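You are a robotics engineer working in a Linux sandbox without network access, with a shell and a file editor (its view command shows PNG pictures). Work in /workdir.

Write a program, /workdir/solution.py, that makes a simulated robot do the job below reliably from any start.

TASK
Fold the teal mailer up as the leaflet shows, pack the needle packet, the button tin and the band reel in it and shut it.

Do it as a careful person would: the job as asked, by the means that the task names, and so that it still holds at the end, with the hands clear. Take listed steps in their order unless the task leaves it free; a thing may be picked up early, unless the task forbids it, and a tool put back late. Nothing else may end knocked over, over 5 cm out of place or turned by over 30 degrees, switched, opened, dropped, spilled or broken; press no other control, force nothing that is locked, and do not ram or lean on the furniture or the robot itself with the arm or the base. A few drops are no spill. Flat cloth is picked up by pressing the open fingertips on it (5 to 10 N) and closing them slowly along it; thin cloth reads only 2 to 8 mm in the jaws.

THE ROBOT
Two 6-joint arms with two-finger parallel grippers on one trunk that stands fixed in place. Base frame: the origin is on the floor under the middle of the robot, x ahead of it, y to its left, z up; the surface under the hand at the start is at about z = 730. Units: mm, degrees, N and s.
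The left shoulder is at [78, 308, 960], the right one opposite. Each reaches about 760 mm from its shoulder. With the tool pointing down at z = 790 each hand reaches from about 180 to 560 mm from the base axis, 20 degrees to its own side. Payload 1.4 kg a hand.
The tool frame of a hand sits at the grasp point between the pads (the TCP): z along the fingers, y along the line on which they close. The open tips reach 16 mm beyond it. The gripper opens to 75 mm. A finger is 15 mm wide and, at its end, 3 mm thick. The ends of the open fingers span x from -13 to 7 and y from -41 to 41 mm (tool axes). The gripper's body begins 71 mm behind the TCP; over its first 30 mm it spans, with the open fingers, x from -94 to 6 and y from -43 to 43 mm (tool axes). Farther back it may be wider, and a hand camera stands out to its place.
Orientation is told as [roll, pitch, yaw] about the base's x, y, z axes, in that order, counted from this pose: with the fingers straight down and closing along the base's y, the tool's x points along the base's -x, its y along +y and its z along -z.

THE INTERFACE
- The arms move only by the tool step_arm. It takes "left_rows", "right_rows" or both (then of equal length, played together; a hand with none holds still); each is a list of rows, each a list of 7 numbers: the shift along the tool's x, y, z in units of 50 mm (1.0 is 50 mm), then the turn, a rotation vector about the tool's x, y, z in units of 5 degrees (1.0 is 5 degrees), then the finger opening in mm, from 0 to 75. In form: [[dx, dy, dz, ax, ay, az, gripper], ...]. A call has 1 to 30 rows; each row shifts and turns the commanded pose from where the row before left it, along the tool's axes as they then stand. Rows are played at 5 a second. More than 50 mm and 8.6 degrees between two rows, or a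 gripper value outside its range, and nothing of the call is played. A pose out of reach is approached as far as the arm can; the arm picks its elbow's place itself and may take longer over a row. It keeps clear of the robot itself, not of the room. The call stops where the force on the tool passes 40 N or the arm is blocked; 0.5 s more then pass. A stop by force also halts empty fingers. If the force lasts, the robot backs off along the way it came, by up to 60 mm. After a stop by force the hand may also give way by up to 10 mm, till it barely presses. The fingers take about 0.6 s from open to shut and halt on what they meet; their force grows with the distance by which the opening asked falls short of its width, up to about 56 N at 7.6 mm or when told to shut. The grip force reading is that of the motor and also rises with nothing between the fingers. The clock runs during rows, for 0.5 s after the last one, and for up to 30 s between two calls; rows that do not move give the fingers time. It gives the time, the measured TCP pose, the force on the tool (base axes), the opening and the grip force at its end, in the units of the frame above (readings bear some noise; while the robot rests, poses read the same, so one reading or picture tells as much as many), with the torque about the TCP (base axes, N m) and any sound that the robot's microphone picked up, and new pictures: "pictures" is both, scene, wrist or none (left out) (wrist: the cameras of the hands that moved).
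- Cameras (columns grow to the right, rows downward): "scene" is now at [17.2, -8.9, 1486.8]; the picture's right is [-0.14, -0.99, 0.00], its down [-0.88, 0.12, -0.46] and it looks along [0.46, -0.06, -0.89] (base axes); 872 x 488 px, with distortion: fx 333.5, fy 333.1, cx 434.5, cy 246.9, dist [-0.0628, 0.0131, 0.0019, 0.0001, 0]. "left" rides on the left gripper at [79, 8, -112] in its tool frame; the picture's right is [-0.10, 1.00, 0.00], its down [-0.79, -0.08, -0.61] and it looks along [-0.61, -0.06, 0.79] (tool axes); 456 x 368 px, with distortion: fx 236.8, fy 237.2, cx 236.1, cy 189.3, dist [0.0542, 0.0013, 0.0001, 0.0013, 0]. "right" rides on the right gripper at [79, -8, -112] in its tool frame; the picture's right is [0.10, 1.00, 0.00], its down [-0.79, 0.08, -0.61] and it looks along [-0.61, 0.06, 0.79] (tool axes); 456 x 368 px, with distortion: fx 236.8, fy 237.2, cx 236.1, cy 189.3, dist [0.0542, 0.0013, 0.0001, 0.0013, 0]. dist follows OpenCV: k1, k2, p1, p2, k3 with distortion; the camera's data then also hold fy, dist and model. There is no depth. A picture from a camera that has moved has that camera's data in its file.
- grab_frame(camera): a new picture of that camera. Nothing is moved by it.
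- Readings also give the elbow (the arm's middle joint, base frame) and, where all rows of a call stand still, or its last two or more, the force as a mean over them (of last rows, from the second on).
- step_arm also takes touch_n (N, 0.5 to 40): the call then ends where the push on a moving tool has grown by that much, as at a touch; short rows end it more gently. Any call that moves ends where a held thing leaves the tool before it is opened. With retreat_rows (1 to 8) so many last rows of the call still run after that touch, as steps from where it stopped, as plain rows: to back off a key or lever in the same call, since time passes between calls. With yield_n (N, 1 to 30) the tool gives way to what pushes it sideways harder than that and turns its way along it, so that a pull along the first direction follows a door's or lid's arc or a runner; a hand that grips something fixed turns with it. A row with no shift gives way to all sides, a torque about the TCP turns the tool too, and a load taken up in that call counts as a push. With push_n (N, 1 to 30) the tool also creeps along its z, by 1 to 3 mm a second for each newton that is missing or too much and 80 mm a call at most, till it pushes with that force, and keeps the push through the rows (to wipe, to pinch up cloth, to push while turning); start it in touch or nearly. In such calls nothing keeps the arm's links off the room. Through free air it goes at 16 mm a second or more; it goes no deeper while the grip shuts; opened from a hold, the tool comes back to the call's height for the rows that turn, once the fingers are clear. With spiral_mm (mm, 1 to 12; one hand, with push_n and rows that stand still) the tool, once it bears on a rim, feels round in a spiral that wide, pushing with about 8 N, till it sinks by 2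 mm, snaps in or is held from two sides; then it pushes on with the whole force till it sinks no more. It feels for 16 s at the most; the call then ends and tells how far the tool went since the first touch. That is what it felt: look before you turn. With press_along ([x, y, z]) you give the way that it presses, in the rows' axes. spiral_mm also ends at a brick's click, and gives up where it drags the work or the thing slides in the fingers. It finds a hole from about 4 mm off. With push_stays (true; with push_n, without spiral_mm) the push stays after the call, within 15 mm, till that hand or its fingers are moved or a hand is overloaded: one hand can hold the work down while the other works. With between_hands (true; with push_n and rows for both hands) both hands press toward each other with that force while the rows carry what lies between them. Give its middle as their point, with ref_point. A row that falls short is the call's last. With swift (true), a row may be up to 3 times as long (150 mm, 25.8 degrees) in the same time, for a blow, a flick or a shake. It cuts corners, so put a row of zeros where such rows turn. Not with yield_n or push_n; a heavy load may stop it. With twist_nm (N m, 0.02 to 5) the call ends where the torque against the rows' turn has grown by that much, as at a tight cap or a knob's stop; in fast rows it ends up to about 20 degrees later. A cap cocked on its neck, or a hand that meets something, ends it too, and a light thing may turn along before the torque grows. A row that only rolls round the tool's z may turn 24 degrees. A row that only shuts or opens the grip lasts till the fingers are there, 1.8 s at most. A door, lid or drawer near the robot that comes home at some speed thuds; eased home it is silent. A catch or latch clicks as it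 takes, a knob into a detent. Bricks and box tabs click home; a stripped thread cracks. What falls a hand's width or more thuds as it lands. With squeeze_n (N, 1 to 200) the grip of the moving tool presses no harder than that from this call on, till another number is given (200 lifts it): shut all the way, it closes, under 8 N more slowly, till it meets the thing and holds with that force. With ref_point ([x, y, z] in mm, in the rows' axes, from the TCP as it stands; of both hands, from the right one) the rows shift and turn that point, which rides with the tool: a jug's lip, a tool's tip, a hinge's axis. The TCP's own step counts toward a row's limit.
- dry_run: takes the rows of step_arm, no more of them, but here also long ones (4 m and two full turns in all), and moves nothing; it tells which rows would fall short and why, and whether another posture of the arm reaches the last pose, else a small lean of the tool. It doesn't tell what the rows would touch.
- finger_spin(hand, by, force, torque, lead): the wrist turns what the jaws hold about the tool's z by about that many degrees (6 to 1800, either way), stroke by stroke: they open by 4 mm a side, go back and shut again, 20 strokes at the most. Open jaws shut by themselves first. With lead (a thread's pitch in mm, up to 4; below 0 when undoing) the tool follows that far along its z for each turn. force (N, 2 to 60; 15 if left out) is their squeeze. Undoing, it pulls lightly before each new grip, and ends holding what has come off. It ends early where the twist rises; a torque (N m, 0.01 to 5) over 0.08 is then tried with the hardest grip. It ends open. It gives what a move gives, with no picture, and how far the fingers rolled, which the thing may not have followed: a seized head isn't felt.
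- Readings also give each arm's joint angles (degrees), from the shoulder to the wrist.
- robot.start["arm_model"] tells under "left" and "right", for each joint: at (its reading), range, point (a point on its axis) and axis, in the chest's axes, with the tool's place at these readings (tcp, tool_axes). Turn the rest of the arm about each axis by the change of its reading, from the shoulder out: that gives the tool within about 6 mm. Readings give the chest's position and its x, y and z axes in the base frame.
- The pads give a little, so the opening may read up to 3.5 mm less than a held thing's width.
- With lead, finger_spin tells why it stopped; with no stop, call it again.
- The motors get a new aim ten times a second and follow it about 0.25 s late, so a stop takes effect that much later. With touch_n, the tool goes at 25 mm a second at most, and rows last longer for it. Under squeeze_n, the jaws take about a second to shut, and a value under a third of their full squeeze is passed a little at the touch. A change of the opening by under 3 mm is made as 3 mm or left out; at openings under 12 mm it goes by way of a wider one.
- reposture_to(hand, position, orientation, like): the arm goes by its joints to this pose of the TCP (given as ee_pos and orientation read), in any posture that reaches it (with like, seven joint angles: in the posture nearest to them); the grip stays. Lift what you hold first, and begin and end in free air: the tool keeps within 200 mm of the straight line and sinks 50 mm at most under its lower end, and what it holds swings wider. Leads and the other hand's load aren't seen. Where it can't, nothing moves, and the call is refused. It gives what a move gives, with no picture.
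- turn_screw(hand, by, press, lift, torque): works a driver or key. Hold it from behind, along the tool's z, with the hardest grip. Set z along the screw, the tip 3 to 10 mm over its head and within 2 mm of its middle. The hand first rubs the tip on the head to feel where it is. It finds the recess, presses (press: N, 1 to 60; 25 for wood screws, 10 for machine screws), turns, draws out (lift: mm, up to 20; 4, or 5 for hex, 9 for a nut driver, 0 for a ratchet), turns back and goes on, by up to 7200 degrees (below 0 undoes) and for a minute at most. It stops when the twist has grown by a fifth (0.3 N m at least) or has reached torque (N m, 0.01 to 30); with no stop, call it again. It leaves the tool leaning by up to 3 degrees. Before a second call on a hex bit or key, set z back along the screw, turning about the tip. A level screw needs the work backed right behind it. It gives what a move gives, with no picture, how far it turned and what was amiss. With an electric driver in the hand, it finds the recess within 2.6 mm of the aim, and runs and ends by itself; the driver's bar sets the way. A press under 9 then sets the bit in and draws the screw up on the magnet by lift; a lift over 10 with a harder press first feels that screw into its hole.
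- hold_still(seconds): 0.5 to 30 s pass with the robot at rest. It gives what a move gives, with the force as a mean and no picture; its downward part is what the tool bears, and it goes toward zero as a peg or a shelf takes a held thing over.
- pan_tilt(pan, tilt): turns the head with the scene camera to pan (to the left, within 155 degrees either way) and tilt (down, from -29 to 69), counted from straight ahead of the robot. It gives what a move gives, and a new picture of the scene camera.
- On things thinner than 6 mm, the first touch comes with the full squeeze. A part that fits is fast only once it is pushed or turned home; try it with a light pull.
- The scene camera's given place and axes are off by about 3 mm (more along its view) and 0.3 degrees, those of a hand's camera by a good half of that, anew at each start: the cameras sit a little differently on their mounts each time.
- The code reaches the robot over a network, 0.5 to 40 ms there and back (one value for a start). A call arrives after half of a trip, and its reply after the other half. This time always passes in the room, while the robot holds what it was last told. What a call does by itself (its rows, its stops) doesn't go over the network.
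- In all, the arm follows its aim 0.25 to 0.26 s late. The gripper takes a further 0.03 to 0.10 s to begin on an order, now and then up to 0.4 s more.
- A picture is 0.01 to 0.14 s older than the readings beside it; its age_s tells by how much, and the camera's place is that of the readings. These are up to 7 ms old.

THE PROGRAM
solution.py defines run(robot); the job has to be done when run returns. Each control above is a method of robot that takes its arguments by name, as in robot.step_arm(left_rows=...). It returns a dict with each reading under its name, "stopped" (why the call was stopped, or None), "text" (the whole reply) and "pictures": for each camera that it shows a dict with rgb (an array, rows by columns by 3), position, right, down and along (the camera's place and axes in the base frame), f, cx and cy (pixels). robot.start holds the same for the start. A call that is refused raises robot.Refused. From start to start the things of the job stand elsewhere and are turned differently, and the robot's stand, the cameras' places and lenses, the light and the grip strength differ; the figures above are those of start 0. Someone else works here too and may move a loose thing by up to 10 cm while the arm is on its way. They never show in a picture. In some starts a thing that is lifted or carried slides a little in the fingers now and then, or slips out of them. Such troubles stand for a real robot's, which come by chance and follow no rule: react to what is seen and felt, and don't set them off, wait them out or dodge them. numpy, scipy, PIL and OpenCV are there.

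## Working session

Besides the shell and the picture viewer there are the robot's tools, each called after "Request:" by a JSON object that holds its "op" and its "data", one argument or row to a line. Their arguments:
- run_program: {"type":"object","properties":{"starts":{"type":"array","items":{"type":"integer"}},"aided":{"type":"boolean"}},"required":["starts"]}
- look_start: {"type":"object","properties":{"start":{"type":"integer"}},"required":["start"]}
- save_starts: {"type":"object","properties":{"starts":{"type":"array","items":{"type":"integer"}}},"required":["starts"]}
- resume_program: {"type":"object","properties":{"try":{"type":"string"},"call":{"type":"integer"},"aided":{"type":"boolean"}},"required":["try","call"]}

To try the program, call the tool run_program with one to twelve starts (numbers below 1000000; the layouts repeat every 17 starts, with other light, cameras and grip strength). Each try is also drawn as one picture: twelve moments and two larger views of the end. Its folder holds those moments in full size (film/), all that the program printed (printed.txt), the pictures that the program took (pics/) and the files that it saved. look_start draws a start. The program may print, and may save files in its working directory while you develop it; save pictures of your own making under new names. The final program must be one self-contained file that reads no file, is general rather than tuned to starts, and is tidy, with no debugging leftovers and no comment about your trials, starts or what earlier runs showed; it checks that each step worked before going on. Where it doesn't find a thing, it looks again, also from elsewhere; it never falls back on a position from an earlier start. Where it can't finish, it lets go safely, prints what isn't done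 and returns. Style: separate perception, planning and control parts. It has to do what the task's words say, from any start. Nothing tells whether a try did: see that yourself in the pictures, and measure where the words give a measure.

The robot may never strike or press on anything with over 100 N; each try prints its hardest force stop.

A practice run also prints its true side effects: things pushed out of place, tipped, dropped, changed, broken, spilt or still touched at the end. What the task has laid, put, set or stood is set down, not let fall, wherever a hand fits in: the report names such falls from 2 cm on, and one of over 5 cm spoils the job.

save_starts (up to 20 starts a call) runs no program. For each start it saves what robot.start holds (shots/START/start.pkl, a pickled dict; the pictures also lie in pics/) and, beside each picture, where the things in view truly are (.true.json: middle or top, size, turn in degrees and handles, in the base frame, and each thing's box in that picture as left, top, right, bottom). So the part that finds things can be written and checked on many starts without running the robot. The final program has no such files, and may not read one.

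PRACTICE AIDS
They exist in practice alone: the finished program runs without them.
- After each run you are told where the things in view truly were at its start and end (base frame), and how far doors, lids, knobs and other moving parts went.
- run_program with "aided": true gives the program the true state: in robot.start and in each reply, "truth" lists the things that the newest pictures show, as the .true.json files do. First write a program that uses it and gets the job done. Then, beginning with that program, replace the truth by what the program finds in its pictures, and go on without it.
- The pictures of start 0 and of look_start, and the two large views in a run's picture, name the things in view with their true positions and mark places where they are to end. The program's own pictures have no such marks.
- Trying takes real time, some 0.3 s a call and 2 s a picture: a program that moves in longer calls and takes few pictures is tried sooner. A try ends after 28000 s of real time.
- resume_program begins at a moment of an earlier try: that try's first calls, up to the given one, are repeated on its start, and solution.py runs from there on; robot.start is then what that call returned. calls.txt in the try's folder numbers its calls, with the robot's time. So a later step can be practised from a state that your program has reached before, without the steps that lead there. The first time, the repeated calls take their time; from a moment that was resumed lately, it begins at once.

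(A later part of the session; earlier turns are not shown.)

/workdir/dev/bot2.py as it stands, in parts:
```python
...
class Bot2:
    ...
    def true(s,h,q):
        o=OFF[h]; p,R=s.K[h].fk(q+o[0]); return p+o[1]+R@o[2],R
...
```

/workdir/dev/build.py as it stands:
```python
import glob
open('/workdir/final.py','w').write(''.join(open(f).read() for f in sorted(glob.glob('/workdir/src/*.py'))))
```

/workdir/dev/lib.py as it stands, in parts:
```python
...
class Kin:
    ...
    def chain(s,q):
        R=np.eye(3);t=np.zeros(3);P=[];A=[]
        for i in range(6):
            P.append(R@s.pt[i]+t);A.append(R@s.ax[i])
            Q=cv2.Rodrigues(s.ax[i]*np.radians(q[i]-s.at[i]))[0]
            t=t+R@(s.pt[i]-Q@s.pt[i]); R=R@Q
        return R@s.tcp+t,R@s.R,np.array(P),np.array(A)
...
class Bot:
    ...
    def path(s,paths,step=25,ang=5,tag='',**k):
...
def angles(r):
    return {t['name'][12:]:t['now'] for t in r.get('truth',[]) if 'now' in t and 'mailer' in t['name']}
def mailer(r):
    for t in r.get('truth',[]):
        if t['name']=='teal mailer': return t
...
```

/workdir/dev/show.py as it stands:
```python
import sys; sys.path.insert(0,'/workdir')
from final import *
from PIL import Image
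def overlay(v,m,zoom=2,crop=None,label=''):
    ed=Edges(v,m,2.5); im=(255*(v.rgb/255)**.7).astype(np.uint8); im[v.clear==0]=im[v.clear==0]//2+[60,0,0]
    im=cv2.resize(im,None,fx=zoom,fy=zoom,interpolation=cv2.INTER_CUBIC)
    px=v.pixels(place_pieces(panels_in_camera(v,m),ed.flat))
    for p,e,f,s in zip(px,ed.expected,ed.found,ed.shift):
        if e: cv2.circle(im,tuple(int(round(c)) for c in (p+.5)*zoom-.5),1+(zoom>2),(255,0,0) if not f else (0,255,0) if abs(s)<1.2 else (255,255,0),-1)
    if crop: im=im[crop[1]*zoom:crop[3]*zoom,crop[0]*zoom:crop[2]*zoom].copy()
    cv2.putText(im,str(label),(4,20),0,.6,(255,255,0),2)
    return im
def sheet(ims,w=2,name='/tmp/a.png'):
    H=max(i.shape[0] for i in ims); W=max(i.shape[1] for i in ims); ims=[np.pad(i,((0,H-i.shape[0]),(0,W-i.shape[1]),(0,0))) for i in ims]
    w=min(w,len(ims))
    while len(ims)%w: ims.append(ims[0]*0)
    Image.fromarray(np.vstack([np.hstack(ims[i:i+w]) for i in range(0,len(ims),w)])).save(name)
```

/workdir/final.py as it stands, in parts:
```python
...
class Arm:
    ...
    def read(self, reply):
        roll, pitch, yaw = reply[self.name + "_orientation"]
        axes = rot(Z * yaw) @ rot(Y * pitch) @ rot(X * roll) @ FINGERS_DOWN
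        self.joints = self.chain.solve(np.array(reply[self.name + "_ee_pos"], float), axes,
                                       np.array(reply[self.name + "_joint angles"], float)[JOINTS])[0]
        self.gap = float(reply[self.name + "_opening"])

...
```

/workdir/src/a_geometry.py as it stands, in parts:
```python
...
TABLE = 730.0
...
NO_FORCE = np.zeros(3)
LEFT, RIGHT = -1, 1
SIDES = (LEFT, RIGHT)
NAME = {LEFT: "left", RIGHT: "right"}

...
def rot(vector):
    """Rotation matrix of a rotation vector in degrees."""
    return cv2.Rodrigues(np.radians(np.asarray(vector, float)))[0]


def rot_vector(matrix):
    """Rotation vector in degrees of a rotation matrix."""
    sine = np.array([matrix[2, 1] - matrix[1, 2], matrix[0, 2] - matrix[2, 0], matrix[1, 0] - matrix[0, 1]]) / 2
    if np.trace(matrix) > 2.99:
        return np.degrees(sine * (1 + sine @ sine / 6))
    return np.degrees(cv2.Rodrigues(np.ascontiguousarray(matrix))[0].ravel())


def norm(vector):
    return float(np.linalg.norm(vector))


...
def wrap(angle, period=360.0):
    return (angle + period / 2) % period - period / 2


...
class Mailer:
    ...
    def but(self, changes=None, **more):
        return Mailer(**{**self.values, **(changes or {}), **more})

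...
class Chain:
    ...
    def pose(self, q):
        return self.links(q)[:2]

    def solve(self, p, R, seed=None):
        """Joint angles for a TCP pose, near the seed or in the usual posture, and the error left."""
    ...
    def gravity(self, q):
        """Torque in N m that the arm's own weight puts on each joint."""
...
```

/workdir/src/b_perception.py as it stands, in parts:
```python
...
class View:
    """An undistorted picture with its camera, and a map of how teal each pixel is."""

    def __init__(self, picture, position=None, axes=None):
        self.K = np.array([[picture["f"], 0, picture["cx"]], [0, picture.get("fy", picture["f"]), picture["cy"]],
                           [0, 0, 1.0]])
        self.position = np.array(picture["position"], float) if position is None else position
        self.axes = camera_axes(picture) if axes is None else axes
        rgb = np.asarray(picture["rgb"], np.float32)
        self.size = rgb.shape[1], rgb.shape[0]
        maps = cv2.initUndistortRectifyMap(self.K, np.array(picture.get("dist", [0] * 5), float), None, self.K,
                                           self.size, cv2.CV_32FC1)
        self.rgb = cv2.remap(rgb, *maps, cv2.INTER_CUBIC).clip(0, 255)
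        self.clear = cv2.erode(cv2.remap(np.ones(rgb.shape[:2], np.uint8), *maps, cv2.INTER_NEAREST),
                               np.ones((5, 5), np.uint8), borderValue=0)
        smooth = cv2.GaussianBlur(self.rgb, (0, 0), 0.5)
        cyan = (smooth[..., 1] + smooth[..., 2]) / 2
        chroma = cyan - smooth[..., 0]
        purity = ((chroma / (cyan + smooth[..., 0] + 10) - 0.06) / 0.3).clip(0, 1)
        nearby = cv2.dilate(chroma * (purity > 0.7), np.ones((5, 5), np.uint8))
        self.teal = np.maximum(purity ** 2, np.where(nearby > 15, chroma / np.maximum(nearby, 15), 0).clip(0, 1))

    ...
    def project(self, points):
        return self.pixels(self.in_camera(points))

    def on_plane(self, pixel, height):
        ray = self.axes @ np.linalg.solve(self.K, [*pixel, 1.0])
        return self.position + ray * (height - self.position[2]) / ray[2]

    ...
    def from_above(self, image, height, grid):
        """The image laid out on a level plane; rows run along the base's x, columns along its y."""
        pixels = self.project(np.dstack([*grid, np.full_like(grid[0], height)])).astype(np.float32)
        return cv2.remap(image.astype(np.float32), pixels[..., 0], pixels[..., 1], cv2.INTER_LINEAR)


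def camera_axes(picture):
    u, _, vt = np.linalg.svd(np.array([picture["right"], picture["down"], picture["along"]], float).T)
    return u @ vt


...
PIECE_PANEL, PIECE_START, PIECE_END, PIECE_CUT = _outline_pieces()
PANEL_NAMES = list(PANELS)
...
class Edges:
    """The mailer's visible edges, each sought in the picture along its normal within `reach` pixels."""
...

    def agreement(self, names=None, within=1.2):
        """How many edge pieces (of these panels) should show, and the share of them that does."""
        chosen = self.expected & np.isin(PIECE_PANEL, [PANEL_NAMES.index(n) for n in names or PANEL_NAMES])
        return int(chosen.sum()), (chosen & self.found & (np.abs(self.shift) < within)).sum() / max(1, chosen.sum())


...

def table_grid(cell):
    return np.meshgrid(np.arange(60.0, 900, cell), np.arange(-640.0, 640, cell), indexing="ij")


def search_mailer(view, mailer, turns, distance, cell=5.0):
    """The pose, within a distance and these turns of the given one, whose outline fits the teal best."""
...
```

View /tmp/a.png

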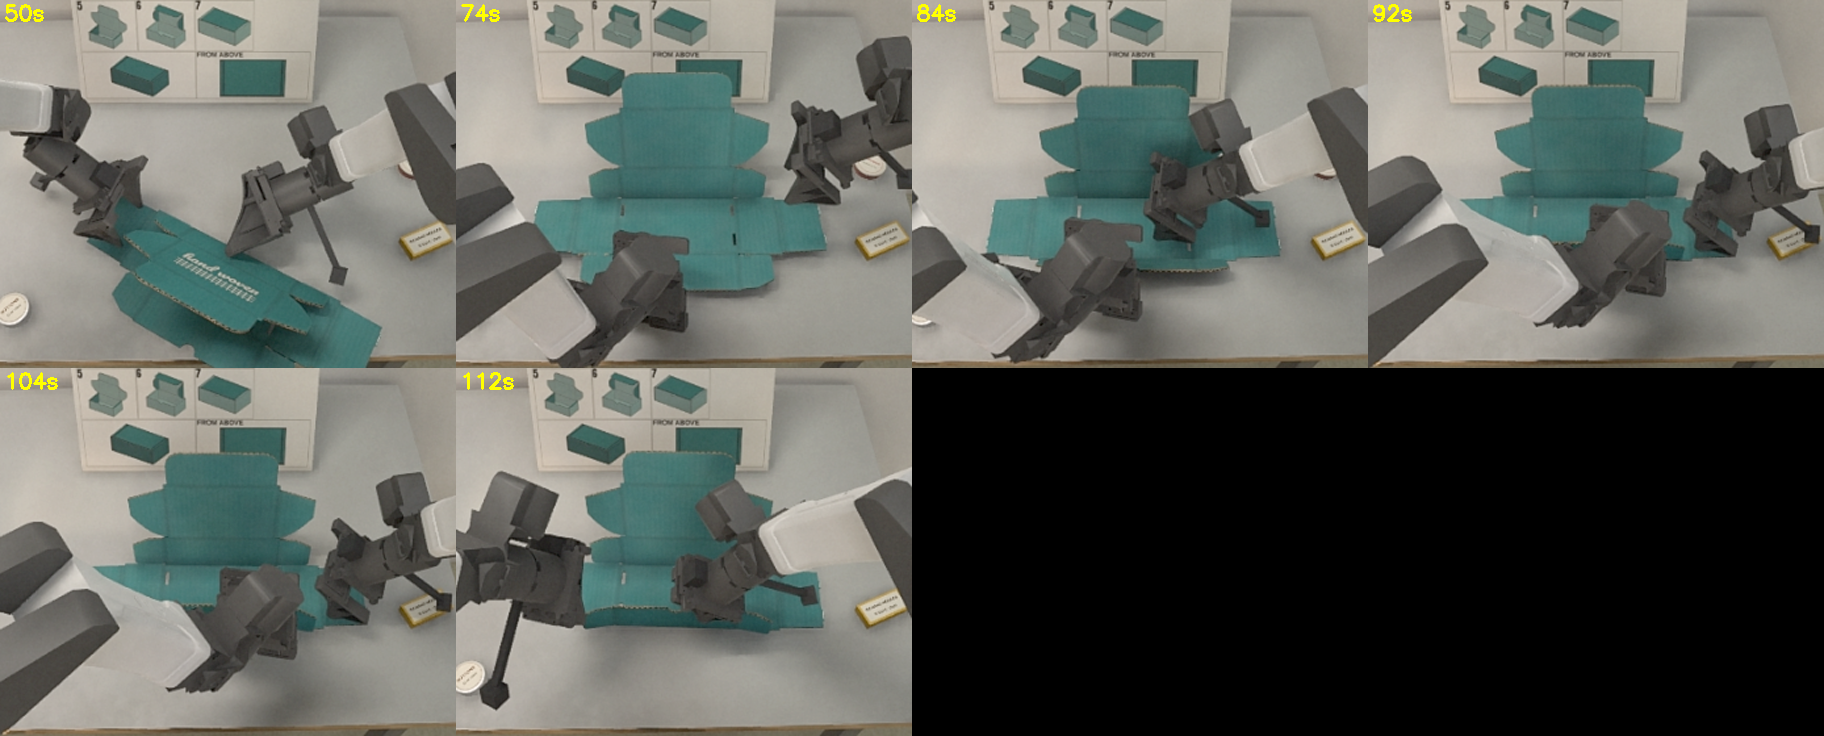

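```bash
cd /workdir; cat > src/b_zcal.py <<'E'


class ArmErrors:
    """How an arm truly stands at given joint angles.

    The values are six joint offsets, a shift and a tilt of the whole arm, and a shift and a turn
    of its camera's seat.  The shift counts from the TCP's place in the usual posture.
    """

    MEAN = np.array([0, 0, 0.2, -0.5, -0.6, 0, 0, 0, 0, 0, -1, 0, 0, 0, 0, 0, -0.15, 0])
    SPREAD = np.array([0.8, 0.4, 0.4, 2.5, 2, 2.2, 3.5, 3, 2, 0.3, 0.35, 0.2, 2, 1.5, 1.5, 0.2, 0.2, 0.15])
    SAG = np.array([0, 0.06, 0.07, 0.38, 1.0, 0])
    USUAL = np.array([0.0, 25, 80, 72, 90, 0])

    def __init__(self, chain, values=MEAN):
        self.chain, self.offset, self.seat = chain, values[:6], values[12:]
        self.tilt, self.shift = rot(values[9:12]), np.zeros(3)
        self.shift = chain.pose(self.USUAL)[0] + values[6:9] - self.tool_pose(self.USUAL)[0]

    def bend(self, q):
        return self.offset + self.SAG * self.chain.gravity(q)

    def tool_pose(self, q):
        p, R = self.chain.pose(q + self.bend(q))
        return self.tilt @ p + self.shift, self.tilt @ R

    def joints_for(self, p, R, seed=None):
        """The joint angles at which the TCP truly has this pose, and the error left."""
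        q, error = self.chain.solve(self.tilt.T @ (p - self.shift), self.tilt.T @ R,
                                    None if seed is None else seed + self.offset)
        return q - self.bend(q - self.offset), error


Shot = collections.namedtuple("Shot", "camera picture joints seat")
Shot.__doc__ = "A picture with the told place and axes (`seat`) of its camera, for a hand's camera in tool axes."


class Calibration:
    """The errors of both arms and of the head camera, found from pictures of the flat blank."""

    MEAN = np.r_[ArmErrors.MEAN, ArmErrors.MEAN, np.zeros(6)]
    SPREAD = np.r_[ArmErrors.SPREAD, ArmErrors.SPREAD, 3, 3, 5, 0.3, 0.3, 0.3]
    MODEL_NOISE = np.diag([0.3, 0.3, 0.3, 0.06, 0.06, 0.06]) ** 2

    def __init__(self, chains, values=MEAN):
        self.chains, self.values = chains, values
        self.arms = {LEFT: ArmErrors(chains[LEFT], values[:18]), RIGHT: ArmErrors(chains[RIGHT], values[18:36])}

    def camera_pose(self, shot):
        if shot.camera == HEAD:
            p, R, seat = np.zeros(3), np.eye(3), self.values[36:]
            return shot.seat[0] + shot.seat[1] @ seat[:3], shot.seat[1] @ rot(seat[3:])
        (p, R), seat = self.arms[shot.camera].tool_pose(shot.joints), self.arms[shot.camera].seat
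        return p + R @ (shot.seat[0] + seat[:3]), R @ rot(seat[3:]) @ shot.seat[1]

    def refined(self, sightings, blanks):
        """The calibration and the blank's poses that fit best.

        A sighting is (shot, number of the blank's pose, view, blank as it appears there, information).
        """
        weights = [np.linalg.cholesky(np.linalg.inv(4 * np.linalg.inv(sighting[4]) + self.MODEL_NOISE)).T
                   for sighting in sightings]

        def unpack(x):
            moves = x[len(self.MEAN):].reshape(-1, 3)
            return (Calibration(self.chains, self.MEAN + self.SPREAD * x[:len(self.MEAN)]),
                    [b.but(x=b["x"] + dx, y=b["y"] + dy, yaw=b.yaw + turn) for b, (dx, dy, turn) in zip(blanks, moves)])

        def misfit(x):
            calibration, poses = unpack(x)
            misses = [x[:len(self.MEAN)], x[len(self.MEAN):] / 100]
            for (shot, number, view, apparent, _), weight in zip(sightings, weights):
                position, axes = calibration.camera_pose(shot)
                turn = view.axes @ axes.T
                shift = view.position + turn @ (poses[number].origin - position) - apparent.origin
                tilt = rot(-Z * apparent.yaw) @ rot_vector(turn @ poses[number].axes @ apparent.axes.T)
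                miss = weight @ np.r_[shift, tilt]
                misses.append(miss / (1 + miss @ miss / 16) ** 0.25)
            return np.concatenate(misses)

        start = np.r_[(self.values - self.MEAN) / self.SPREAD, np.zeros(3 * len(blanks))]
        return unpack(least_squares(misfit, start, diff_step=None, x_scale=1.0, max_nfev=8).x)


def sight_blank(view, blank):
    """Where the flat blank appears in this view and how sharply that is known, or None."""
    spread = {"x": 30, "y": 30, "z": 30, "roll": 6, "pitch": 6, "yaw": 6}
    fits = [fit_mailer([view], guess, spread, (16, 8, 4, 2.5, 2.5, 2.5))
            for guess in (blank, search_mailer(view, blank, range(-6, 7, 3), 60))]
    apparent, information = max(fits, key=lambda fit: agreement([view], fit[0])[1])
    count, share = agreement([view], apparent)
    return (apparent, information) if count > 80 and share > 0.7 else None
E
python3 - <<'E'
p='/workdir/src/b_zcal.py'; s=open(p).read()
s=s.replace('''            p, R, seat = np.zeros(3), np.eye(3), self.values[36:]
''','''            seat = self.values[36:]
''').replace(', diff_step=None, x_scale=1.0','')
open(p,'w').write(s)
p='/workdir/src/a_geometry.py'; s=open(p).read()
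s=s.replace('''LEFT, RIGHT = -1, 1''','''LEFT, HEAD, RIGHT = -1, 0, 1''').replace('''NAME = {LEFT: "left", RIGHT: "right"}''','''NAME = {LEFT: "left", HEAD: "scene", RIGHT: "right"}''')
open(p,'w').write(s)
p='/workdir/src/b_perception.py'; s=open(p).read()
a=s.index('    def agreement(self'); b=s.index('def table_grid')
s=s[:a].rstrip()+'''


def agreement(views, mailer, names=PANEL_NAMES):
    """How many edge pieces of these panels should show, and the share of them that is in its place."""
    chosen = np.isin(PIECE_PANEL, [PANEL_NAMES.index(name) for name in names])
    expected = in_place = 0
    for edges in (Edges(view, mailer, 2.5) for view in views):
        expected += (chosen & edges.expected).sum()
        in_place += (chosen & edges.found & (np.abs(edges.shift) < 1.3)).sum()
    return int(expected), in_place / max(1, expected)


def fit_mailer(views, mailer, spread, reaches=(8, 4, 2.5, 2.5)):
    """Refine the values named in `spread` (name: prior deviation); gives the mailer and the information."""
    names, sigma = list(spread), np.array(list(spread.values()), float)
    prior = np.array([mailer[name] for name in names])
    values, information = prior.copy(), np.diag(sigma ** -2)

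    def with_values(v):
        return mailer.but(dict(zip(names, v)))

    for reach in reaches:
        edges = [Edges(view, with_values(values), reach) for view in views]
        sureness = np.concatenate([e.weight for e in edges])
        if len(sureness) < 8:
            break
        nudged = [with_values(values + d) for d in np.vstack([np.zeros(len(names)), 0.1 * np.eye(len(names))])]
        misses, *others = [np.concatenate([e.misses(m) for e in edges]) for m in nudged]
        slope = (np.array(others) - misses).T / 0.1
        step = np.zeros(len(names))
        for scale in reach * np.array([1.0, 0.5, 0.3, 0.2, 0.2]):
            weight = (sureness / (1 + ((misses + slope @ step) / scale) ** 2) / max(0.5, reach / 5)) ** 2
            information = slope.T @ (slope * weight[:, None]) + np.diag(sigma ** -2)
            step = -np.linalg.solve(information, slope.T @ (weight * misses) + (values - prior) / sigma ** 2)
        values = values + step
    return with_values(values), information


'''+s[b:]
s=s.replace('''    def __init__(self, picture, position=None, axes=None):''','''    def __init__(self, picture, position, axes):''').replace('''        self.position = np.array(picture["position"], float) if position is None else position
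        self.axes = camera_axes(picture) if axes is None else axes
''','''        self.position, self.axes = position, axes
''').replace('''def camera_axes(picture):
    u, _, vt = np.linalg.svd(np.array([picture["right"], picture["down"], picture["along"]], float).T)
    return u @ vt
''','''def told_pose(picture):
    """The camera's place and axes as the robot tells them."""
    u, _, vt = np.linalg.svd(np.array([picture["right"], picture["down"], picture["along"]], float).T)
    return np.array(picture["position"], float), u @ vt
''')
open(p,'w').write(s)
E
cat > src/b_things.py <<'E'


THING_HEIGHT = 16.0
DISC_RADIUS = 25.5
PACKET_HALF = np.array([37.5, 18.0])


class Thing(collections.namedtuple("Thing", "kind place yaw")):
    """The packet or one of the two discs (tin, reel): the middle of its foot, and the packet's long axis."""

    @property
    def radius(self):
        return norm(PACKET_HALF) if self.kind == "packet" else DISC_RADIUS

    @property
    def width(self):
        return 2 * (PACKET_HALF[1] if self.kind == "packet" else DISC_RADIUS)


def grid_around(centre, reach, cell):
    return np.meshgrid(*[c + np.arange(-reach, reach + cell, cell) for c in centre[:2]], indexing="ij")


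def outline_score(image, clear, cell, points, normals, step):
    """For each grid cell, how much of an outline centred there has a drop of `step` in the image across it."""
    def shifted(layer, by):
        return cv2.warpAffine(layer, np.float32([[1, 0, -by[1] / cell], [0, 1, -by[0] / cell]]), layer.shape[::-1])

    total = np.zeros_like(image)
    for point, normal in zip(points, normals):
        drop = shifted(image, point - 2.5 * normal) - shifted(image, point + 2.5 * normal)
        total += np.tanh(drop / step) * (shifted(clear, point + 2.5 * normal) > 0.9)
    return total / len(points)


def peak_middle(score, grid, cell):
    """The best score, and the middle of its peak."""
    row, column = np.unravel_index(score.argmax(), score.shape)
    near = np.hypot(grid[0] - grid[0][row, column], grid[1] - grid[1][row, column]) < 4 + cell
    weight = np.maximum(score - score.max() + 0.1, 0) * near
    return float(score.max()), np.array([(axis * weight).sum() / weight.sum() for axis in grid])


def find_discs(view, grid, floor=TABLE):
    """Round white tops of the discs' size that bear red print, the clearest first."""
    cell = grid[0][1, 0] - grid[0][0, 0]
    rgb = np.log(view.from_above(view.rgb, floor + THING_HEIGHT, grid) + 10)
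    clear = view.from_above(view.clear, floor + THING_HEIGHT, grid)
    normals = np.array([rot(Z * angle)[:2, 0] for angle in range(0, 360, 12)])
    score = outline_score(rgb[..., :2].mean(2), clear, cell, DISC_RADIUS * normals, normals, 0.08)
    discs = []
    while score.max() > 0.55 and len(discs) < 4:
        _, place = peak_middle(score, grid, cell)
        distance = np.hypot(grid[0] - place[0], grid[1] - place[1])
        top = rgb[(distance < DISC_RADIUS - 4) & (clear > 0.9)]
        redness = top[:, 0] - top[:, 1]
        if len(top) > 20 and abs(np.median(redness)) < 0.15 and np.median(top[:, 0] - top[:, 2]) < 0.35:
            discs.append(Thing("disc", np.r_[place, floor], 0.0))
        score[distance < 1.7 * DISC_RADIUS] = 0
    return discs


def find_packet(view, grid, floor=TABLE):
    """The yellow box with its white label, or None."""
    cell = grid[0][1, 0] - grid[0][0, 0]
    red, green, blue = np.moveaxis(view.from_above(view.rgb, floor + THING_HEIGHT, grid), 2, 0)
    clear = view.from_above(view.clear, floor + THING_HEIGHT, grid)
    yellow = (((np.minimum(red, 1.3 * green) - blue) / (red + blue + 20) - 0.15) / 0.2).clip(0, 1) * (red > green) * clear
    patches = cv2.dilate((yellow > 0.5).astype(np.uint8), np.ones((3, 3), np.uint8))
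    count, _, stats, middles = cv2.connectedComponentsWithStats(patches)
    best = (0.5, None)
    for label in [n for n in range(1, count) if 500 < stats[n, cv2.CC_STAT_AREA] * cell ** 2 < 9000]:
        column, row = middles[label].round().astype(int)
        half = int(75 / cell)
        window = np.s_[max(0, row - half):row + half, max(0, column - half):column + half]
        local = [axis[window] for axis in grid]
        top = np.array([grid[0][row, column], grid[1][row, column], floor + THING_HEIGHT])
        foot = view.on_plane(view.project(top - Z * THING_HEIGHT), top[2])[:2] - top[:2]

        def fit(yaw):
            points, normals = packet_outline(yaw, foot)
            return (*peak_middle(outline_score(yellow[window], clear[window], cell, points, normals, 0.5), local, cell), yaw)

        yaw = max(map(fit, range(0, 180, 8)), key=lambda f: f[0])[2]
        fits = [fit(yaw + turn) for turn in np.arange(-8, 8.1, 2)]
        score, place, _ = max(fits, key=lambda f: f[0])
        if score > best[0]:
            yaw = np.average([f[2] for f in fits], weights=[max(0.0, f[0] - score + 0.06) for f in fits])
            best = (score, Thing("packet", np.r_[place, floor], yaw))
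    return best[1]


def packet_outline(yaw, foot):
    """Points and normals of the packet's outline on the plane of its top, where its foot is seen shifted."""
    points, normals = [], []
    for quarter in range(4):
        normal, along = rot(Z * (yaw + 90 * quarter))[:2, :2].T
        depth, length = PACKET_HALF[::(-1) ** quarter]
        for u in np.linspace(4 - length, length - 4, int(length / 4.5)):
            points.append(normal * depth + along * u + foot * (foot @ normal > 0))
            normals.append(normal)
    return np.array(points), np.array(normals)
E
cat > dev/t2.py <<'E'
import sys,pickle,time,json,glob; sys.path.insert(0,'/workdir/dev')
from show import *
np.set_printoptions(precision=1,suppress=True,linewidth=200)
for st in range(17):
    S=pickle.load(open(f'/workdir/shots/{st}/start.pkl','rb')); pic=S['pictures']['scene']; v=View(pic,*told_pose(pic))
    T=json.load(open(glob.glob(f'/workdir/shots/{st}/**/*scene.true.json',recursive=True)[0])); T=T if isinstance(T,list) else T['things']
    t=time.time(); g=np.meshgrid(np.arange(170.,730,2),np.arange(-580.,520,2),indexing='ij'); D=find_discs(v,g); P=find_packet(v,g); out=[]
    for x in D+[P]*(P is not None):
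        c=[y for y in T if y['name'] in(('needle packet',) if x.kind=='packet' else ('button tin','band reel')) and norm(np.array(y['centre'][:2])-x.place[:2])<25]
        out.append(f"{c[0]['name'][:3]} {x.place[:2]-c[0]['centre'][:2]}"+(f" {wrap(x.yaw-c[0]['yaw'],180):.1f}" if x.kind=='packet' else '') if c else f'FALSE {x.kind} {x.place[:2]}')
    print(st,out,[y['name'][:3] for y in T if y['name'] in('needle packet','button tin','band reel')],round(time.time()-t,1))
E
python3 dev/build.py; python3 dev/t2.py
```

```text
0 ['ban [0.9 1.2]', 'but [1. 1.]', 'FALSE disc [ 474. -546.]', 'FALSE disc [ 702.  -277.9]', 'nee [1.2 0.3] -1.3'] ['nee', 'but', 'ban'] 0.1
1 ['but [4. 7.]', 'FALSE disc [601.9  50.3]', 'FALSE disc [ 436.7 -342. ]', 'FALSE disc [ 702.8 -120.3]', 'nee [8.  7.6] 0.7'] ['nee', 'but', 'ban'] 0.2
2 ['ban [-3.5 -0.3]', 'but [-3. -4.]', 'FALSE disc [ 524.5 -388.3]', 'FALSE disc [ 432.6 -398.9]'] ['nee', 'but', 'ban'] 0.1
3 ['FALSE disc [503.1 302.9]', 'ban [1.4 2.7]', 'FALSE disc [ 505.8 -127.6]', 'FALSE disc [ 572.4 -126. ]'] ['nee', 'but', 'ban'] 0.4
4 ['ban [-1.3 -3. ]', 'but [-2. -4.]', 'FALSE disc [580.4   2.6]', 'FALSE disc [ 536.9 -321.6]'] ['nee', 'but', 'ban'] 0.1
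5 ['ban [-1.7 -3. ]', 'but [-0.6 -0.7]', 'FALSE disc [678.4 109.7]', 'FALSE disc [ 589.8 -165.4]', 'nee [ 2.7 -2.2] -0.1'] ['nee', 'but', 'ban'] 0.2
6 ['ban [2.  0.1]', 'but [ 0.1 -2. ]', 'FALSE disc [ 298.8 -257.1]', 'FALSE disc [600.2 -22. ]', 'nee [ 3.7 -1.4] -0.5'] ['nee', 'but', 'ban'] 0.2
7 ['ban [-5.6 -2.3]', 'but [-5.  -2.1]', 'nee [-5.  -2.7] -1.0'] ['nee', 'but', 'ban'] 0.1
8 ['ban [3.3 1.2]', 'but [-0.6 -0.7]', 'FALSE disc [ 215.9 -263.4]', 'FALSE disc [575.1  98.4]', 'nee [4.2 0.8] 1.4'] ['nee', 'but', 'ban'] 0.1
9 ['ban [1.2 0.7]', 'but [-1.4  1. ]', 'FALSE disc [577.2 -67.5]', 'FALSE disc [ 410.9 -467.3]'] ['nee', 'but', 'ban'] 0.1
10 ['ban [ 2.5 -1.9]', 'but [5. 2.]', 'FALSE disc [297.9  86.7]', 'FALSE disc [302.3  30.4]', 'nee [ 3.3 -3. ] 0.2'] ['nee', 'but', 'ban'] 0.3
11 ['ban [2.2 5.9]', 'FALSE disc [ 479.7 -489.8]', 'FALSE disc [576.4 -36.9]', 'FALSE disc [ 558.7 -382.9]'] ['nee', 'but', 'ban'] 0.2
12 ['but [-7.4 -0.2]', 'ban [-9.5  0.7]', 'FALSE disc [ 651.7 -151.6]', 'FALSE disc [586.1 -54.6]', 'nee [-7.2  0. ] 0.4'] ['nee', 'but', 'ban'] 0.1
13 ['ban [3.9 0.8]', 'but [3.2 1. ]', 'FALSE disc [ 542.3 -474.9]', 'FALSE disc [ 515.8 -423.9]'] ['nee', 'but', 'ban'] 0.1
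14 ['ban [-5.  -5.9]', 'but [-4.  -5.5]', 'FALSE disc [699.2  14.1]', 'FALSE disc [640.3  59.3]', 'nee [-4.1 -5.6] -0.7'] ['nee', 'but', 'ban'] 0.2
15 ['ban [-1.   3.3]', 'but [-4.7 -1. ]', 'FALSE disc [542.9 403.1]', 'FALSE disc [247.5 110. ]'] ['nee', 'but', 'ban'] 0.1
16 ['ban [-2.6  1.2]', 'but [-0.9 -1.3]', 'FALSE disc [520.3 190. ]', 'FALSE disc [ 520.4 -204.9]'] ['nee', 'but', 'ban'] 0.1
```

```bash
cd /workdir; cat > /tmp/t.py <<'E'
import sys,pickle,time,json,glob; sys.path.insert(0,'/workdir/dev')
from show import *
np.set_printoptions(precision=2,suppress=True,linewidth=200)
Tr,Fa=[],[]; ims=[]
for st in range(17):
    S=pickle.load(open(f'/workdir/shots/{st}/start.pkl','rb')); pic=S['pictures']['scene']; v=View(pic,*told_pose(pic))
    T=json.load(open(glob.glob(f'/workdir/shots/{st}/**/*scene.true.json',recursive=True)[0])); T=T if isinstance(T,list) else T['things']
    g=np.meshgrid(np.arange(170.,730,2),np.arange(-580.,520,2),indexing='ij'); rgb=np.log(v.from_above(v.rgb,746,g)+10); clear=v.from_above(v.clear,746,g)
    normals=np.array([rot(Z*a)[:2,0] for a in range(0,360,12)]); score=outline_score(rgb[...,:2].mean(2),clear,2,DISC_RADIUS*normals,normals,.08)
    for x in find_discs(v,g):
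        c=[y for y in T if y['name'] in('button tin','band reel') and norm(np.array(y['centre'][:2])-x.place[:2])<15]
        d=np.hypot(g[0]-x.place[0],g[1]-x.place[1]); top=rgb[d<21]; ring=rgb[(d>34)&(d<46)]; red=top[:,0]-top[:,1]
        f=[st,score[d<3].max(),np.median(top[:,1])-np.median(ring[:,1]),np.median(top[:,1])-np.median(rgb[...,1][clear>.9]),np.percentile(red,92)-np.percentile(red,20),np.percentile(top[:,1],75)-np.percentile(top[:,1],8),np.median(top[:,0]-top[:,2])-np.median(ring[:,0]-ring[:,2])]
        (Tr if c else Fa).append(f)
        if c and st in(0,7,12,14): ims.append(v.from_above(v.rgb,746,grid_around(x.place,45,.5)).astype(np.uint8))
Tr,Fa=np.array(Tr),np.array(Fa); print(np.percentile(Tr,[0,10,50,90,100],axis=0)); print(Tr[Tr[:,1]<.8]); print(Fa[(Fa[:,3]>0)&(Fa[:,1]>.6)]); sheet(ims,8)
E
python3 /tmp/t.py
```

```text
[[ 0.    0.61  0.15  0.21  0.02  0.08 -0.04]
 [ 2.    0.88  0.25  0.29  0.03  0.1   0.05]
 [ 8.    1.    0.3   0.41  0.05  0.16  0.1 ]
 [15.    1.    0.32  0.57  0.08  0.24  0.12]
 [16.    1.    0.49  0.64  0.12  1.45  0.12]]
[[3.   0.61 0.31 0.25 0.12 1.45 0.11]]
[[ 0.    0.62  0.27  0.21  0.01  0.11  0.06]
 [ 1.    0.69  0.31  0.27  0.01  0.03  0.06]
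 [ 1.    0.63  0.36  0.21  0.02  1.16 -0.04]
 [ 4.    0.81  1.12  0.15  0.01  0.15  0.01]
 [ 4.    0.7   0.37  0.24  0.06  0.35  0.13]
 [ 6.    0.74  0.37  0.15  0.01  0.07  0.28]
 [ 6.    0.69  1.22  0.31  0.01  0.02  0.01]
 [ 8.    0.65  0.29  0.05  0.01  0.03  0.06]
 [ 8.    0.62  0.29  0.05  0.02  0.99  0.  ]
 [ 9.    0.74  1.15  0.21  0.02  0.2  -0.01]
 [10.    0.68  0.41  0.22  0.01  0.1   0.22]
 [10.    0.6   0.35  0.22  0.01  0.04  0.01]
 [11.    0.62  1.01  0.1   0.17  1.3  -0.02]
 [12.    0.69  0.31  0.47  0.    0.   -0.13]
 [12.    0.68  1.07  0.21  0.01  0.06  0.01]
 [13.    0.62  1.    0.18  0.01  0.02 -0.  ]
 [14.    0.7   0.45  0.29  0.01  0.59  0.04]
 [14.    0.63  1.08  0.17  0.02  1.04  0.01]
 [15.    0.67  0.44  0.1   0.02  0.07  0.11]]
```

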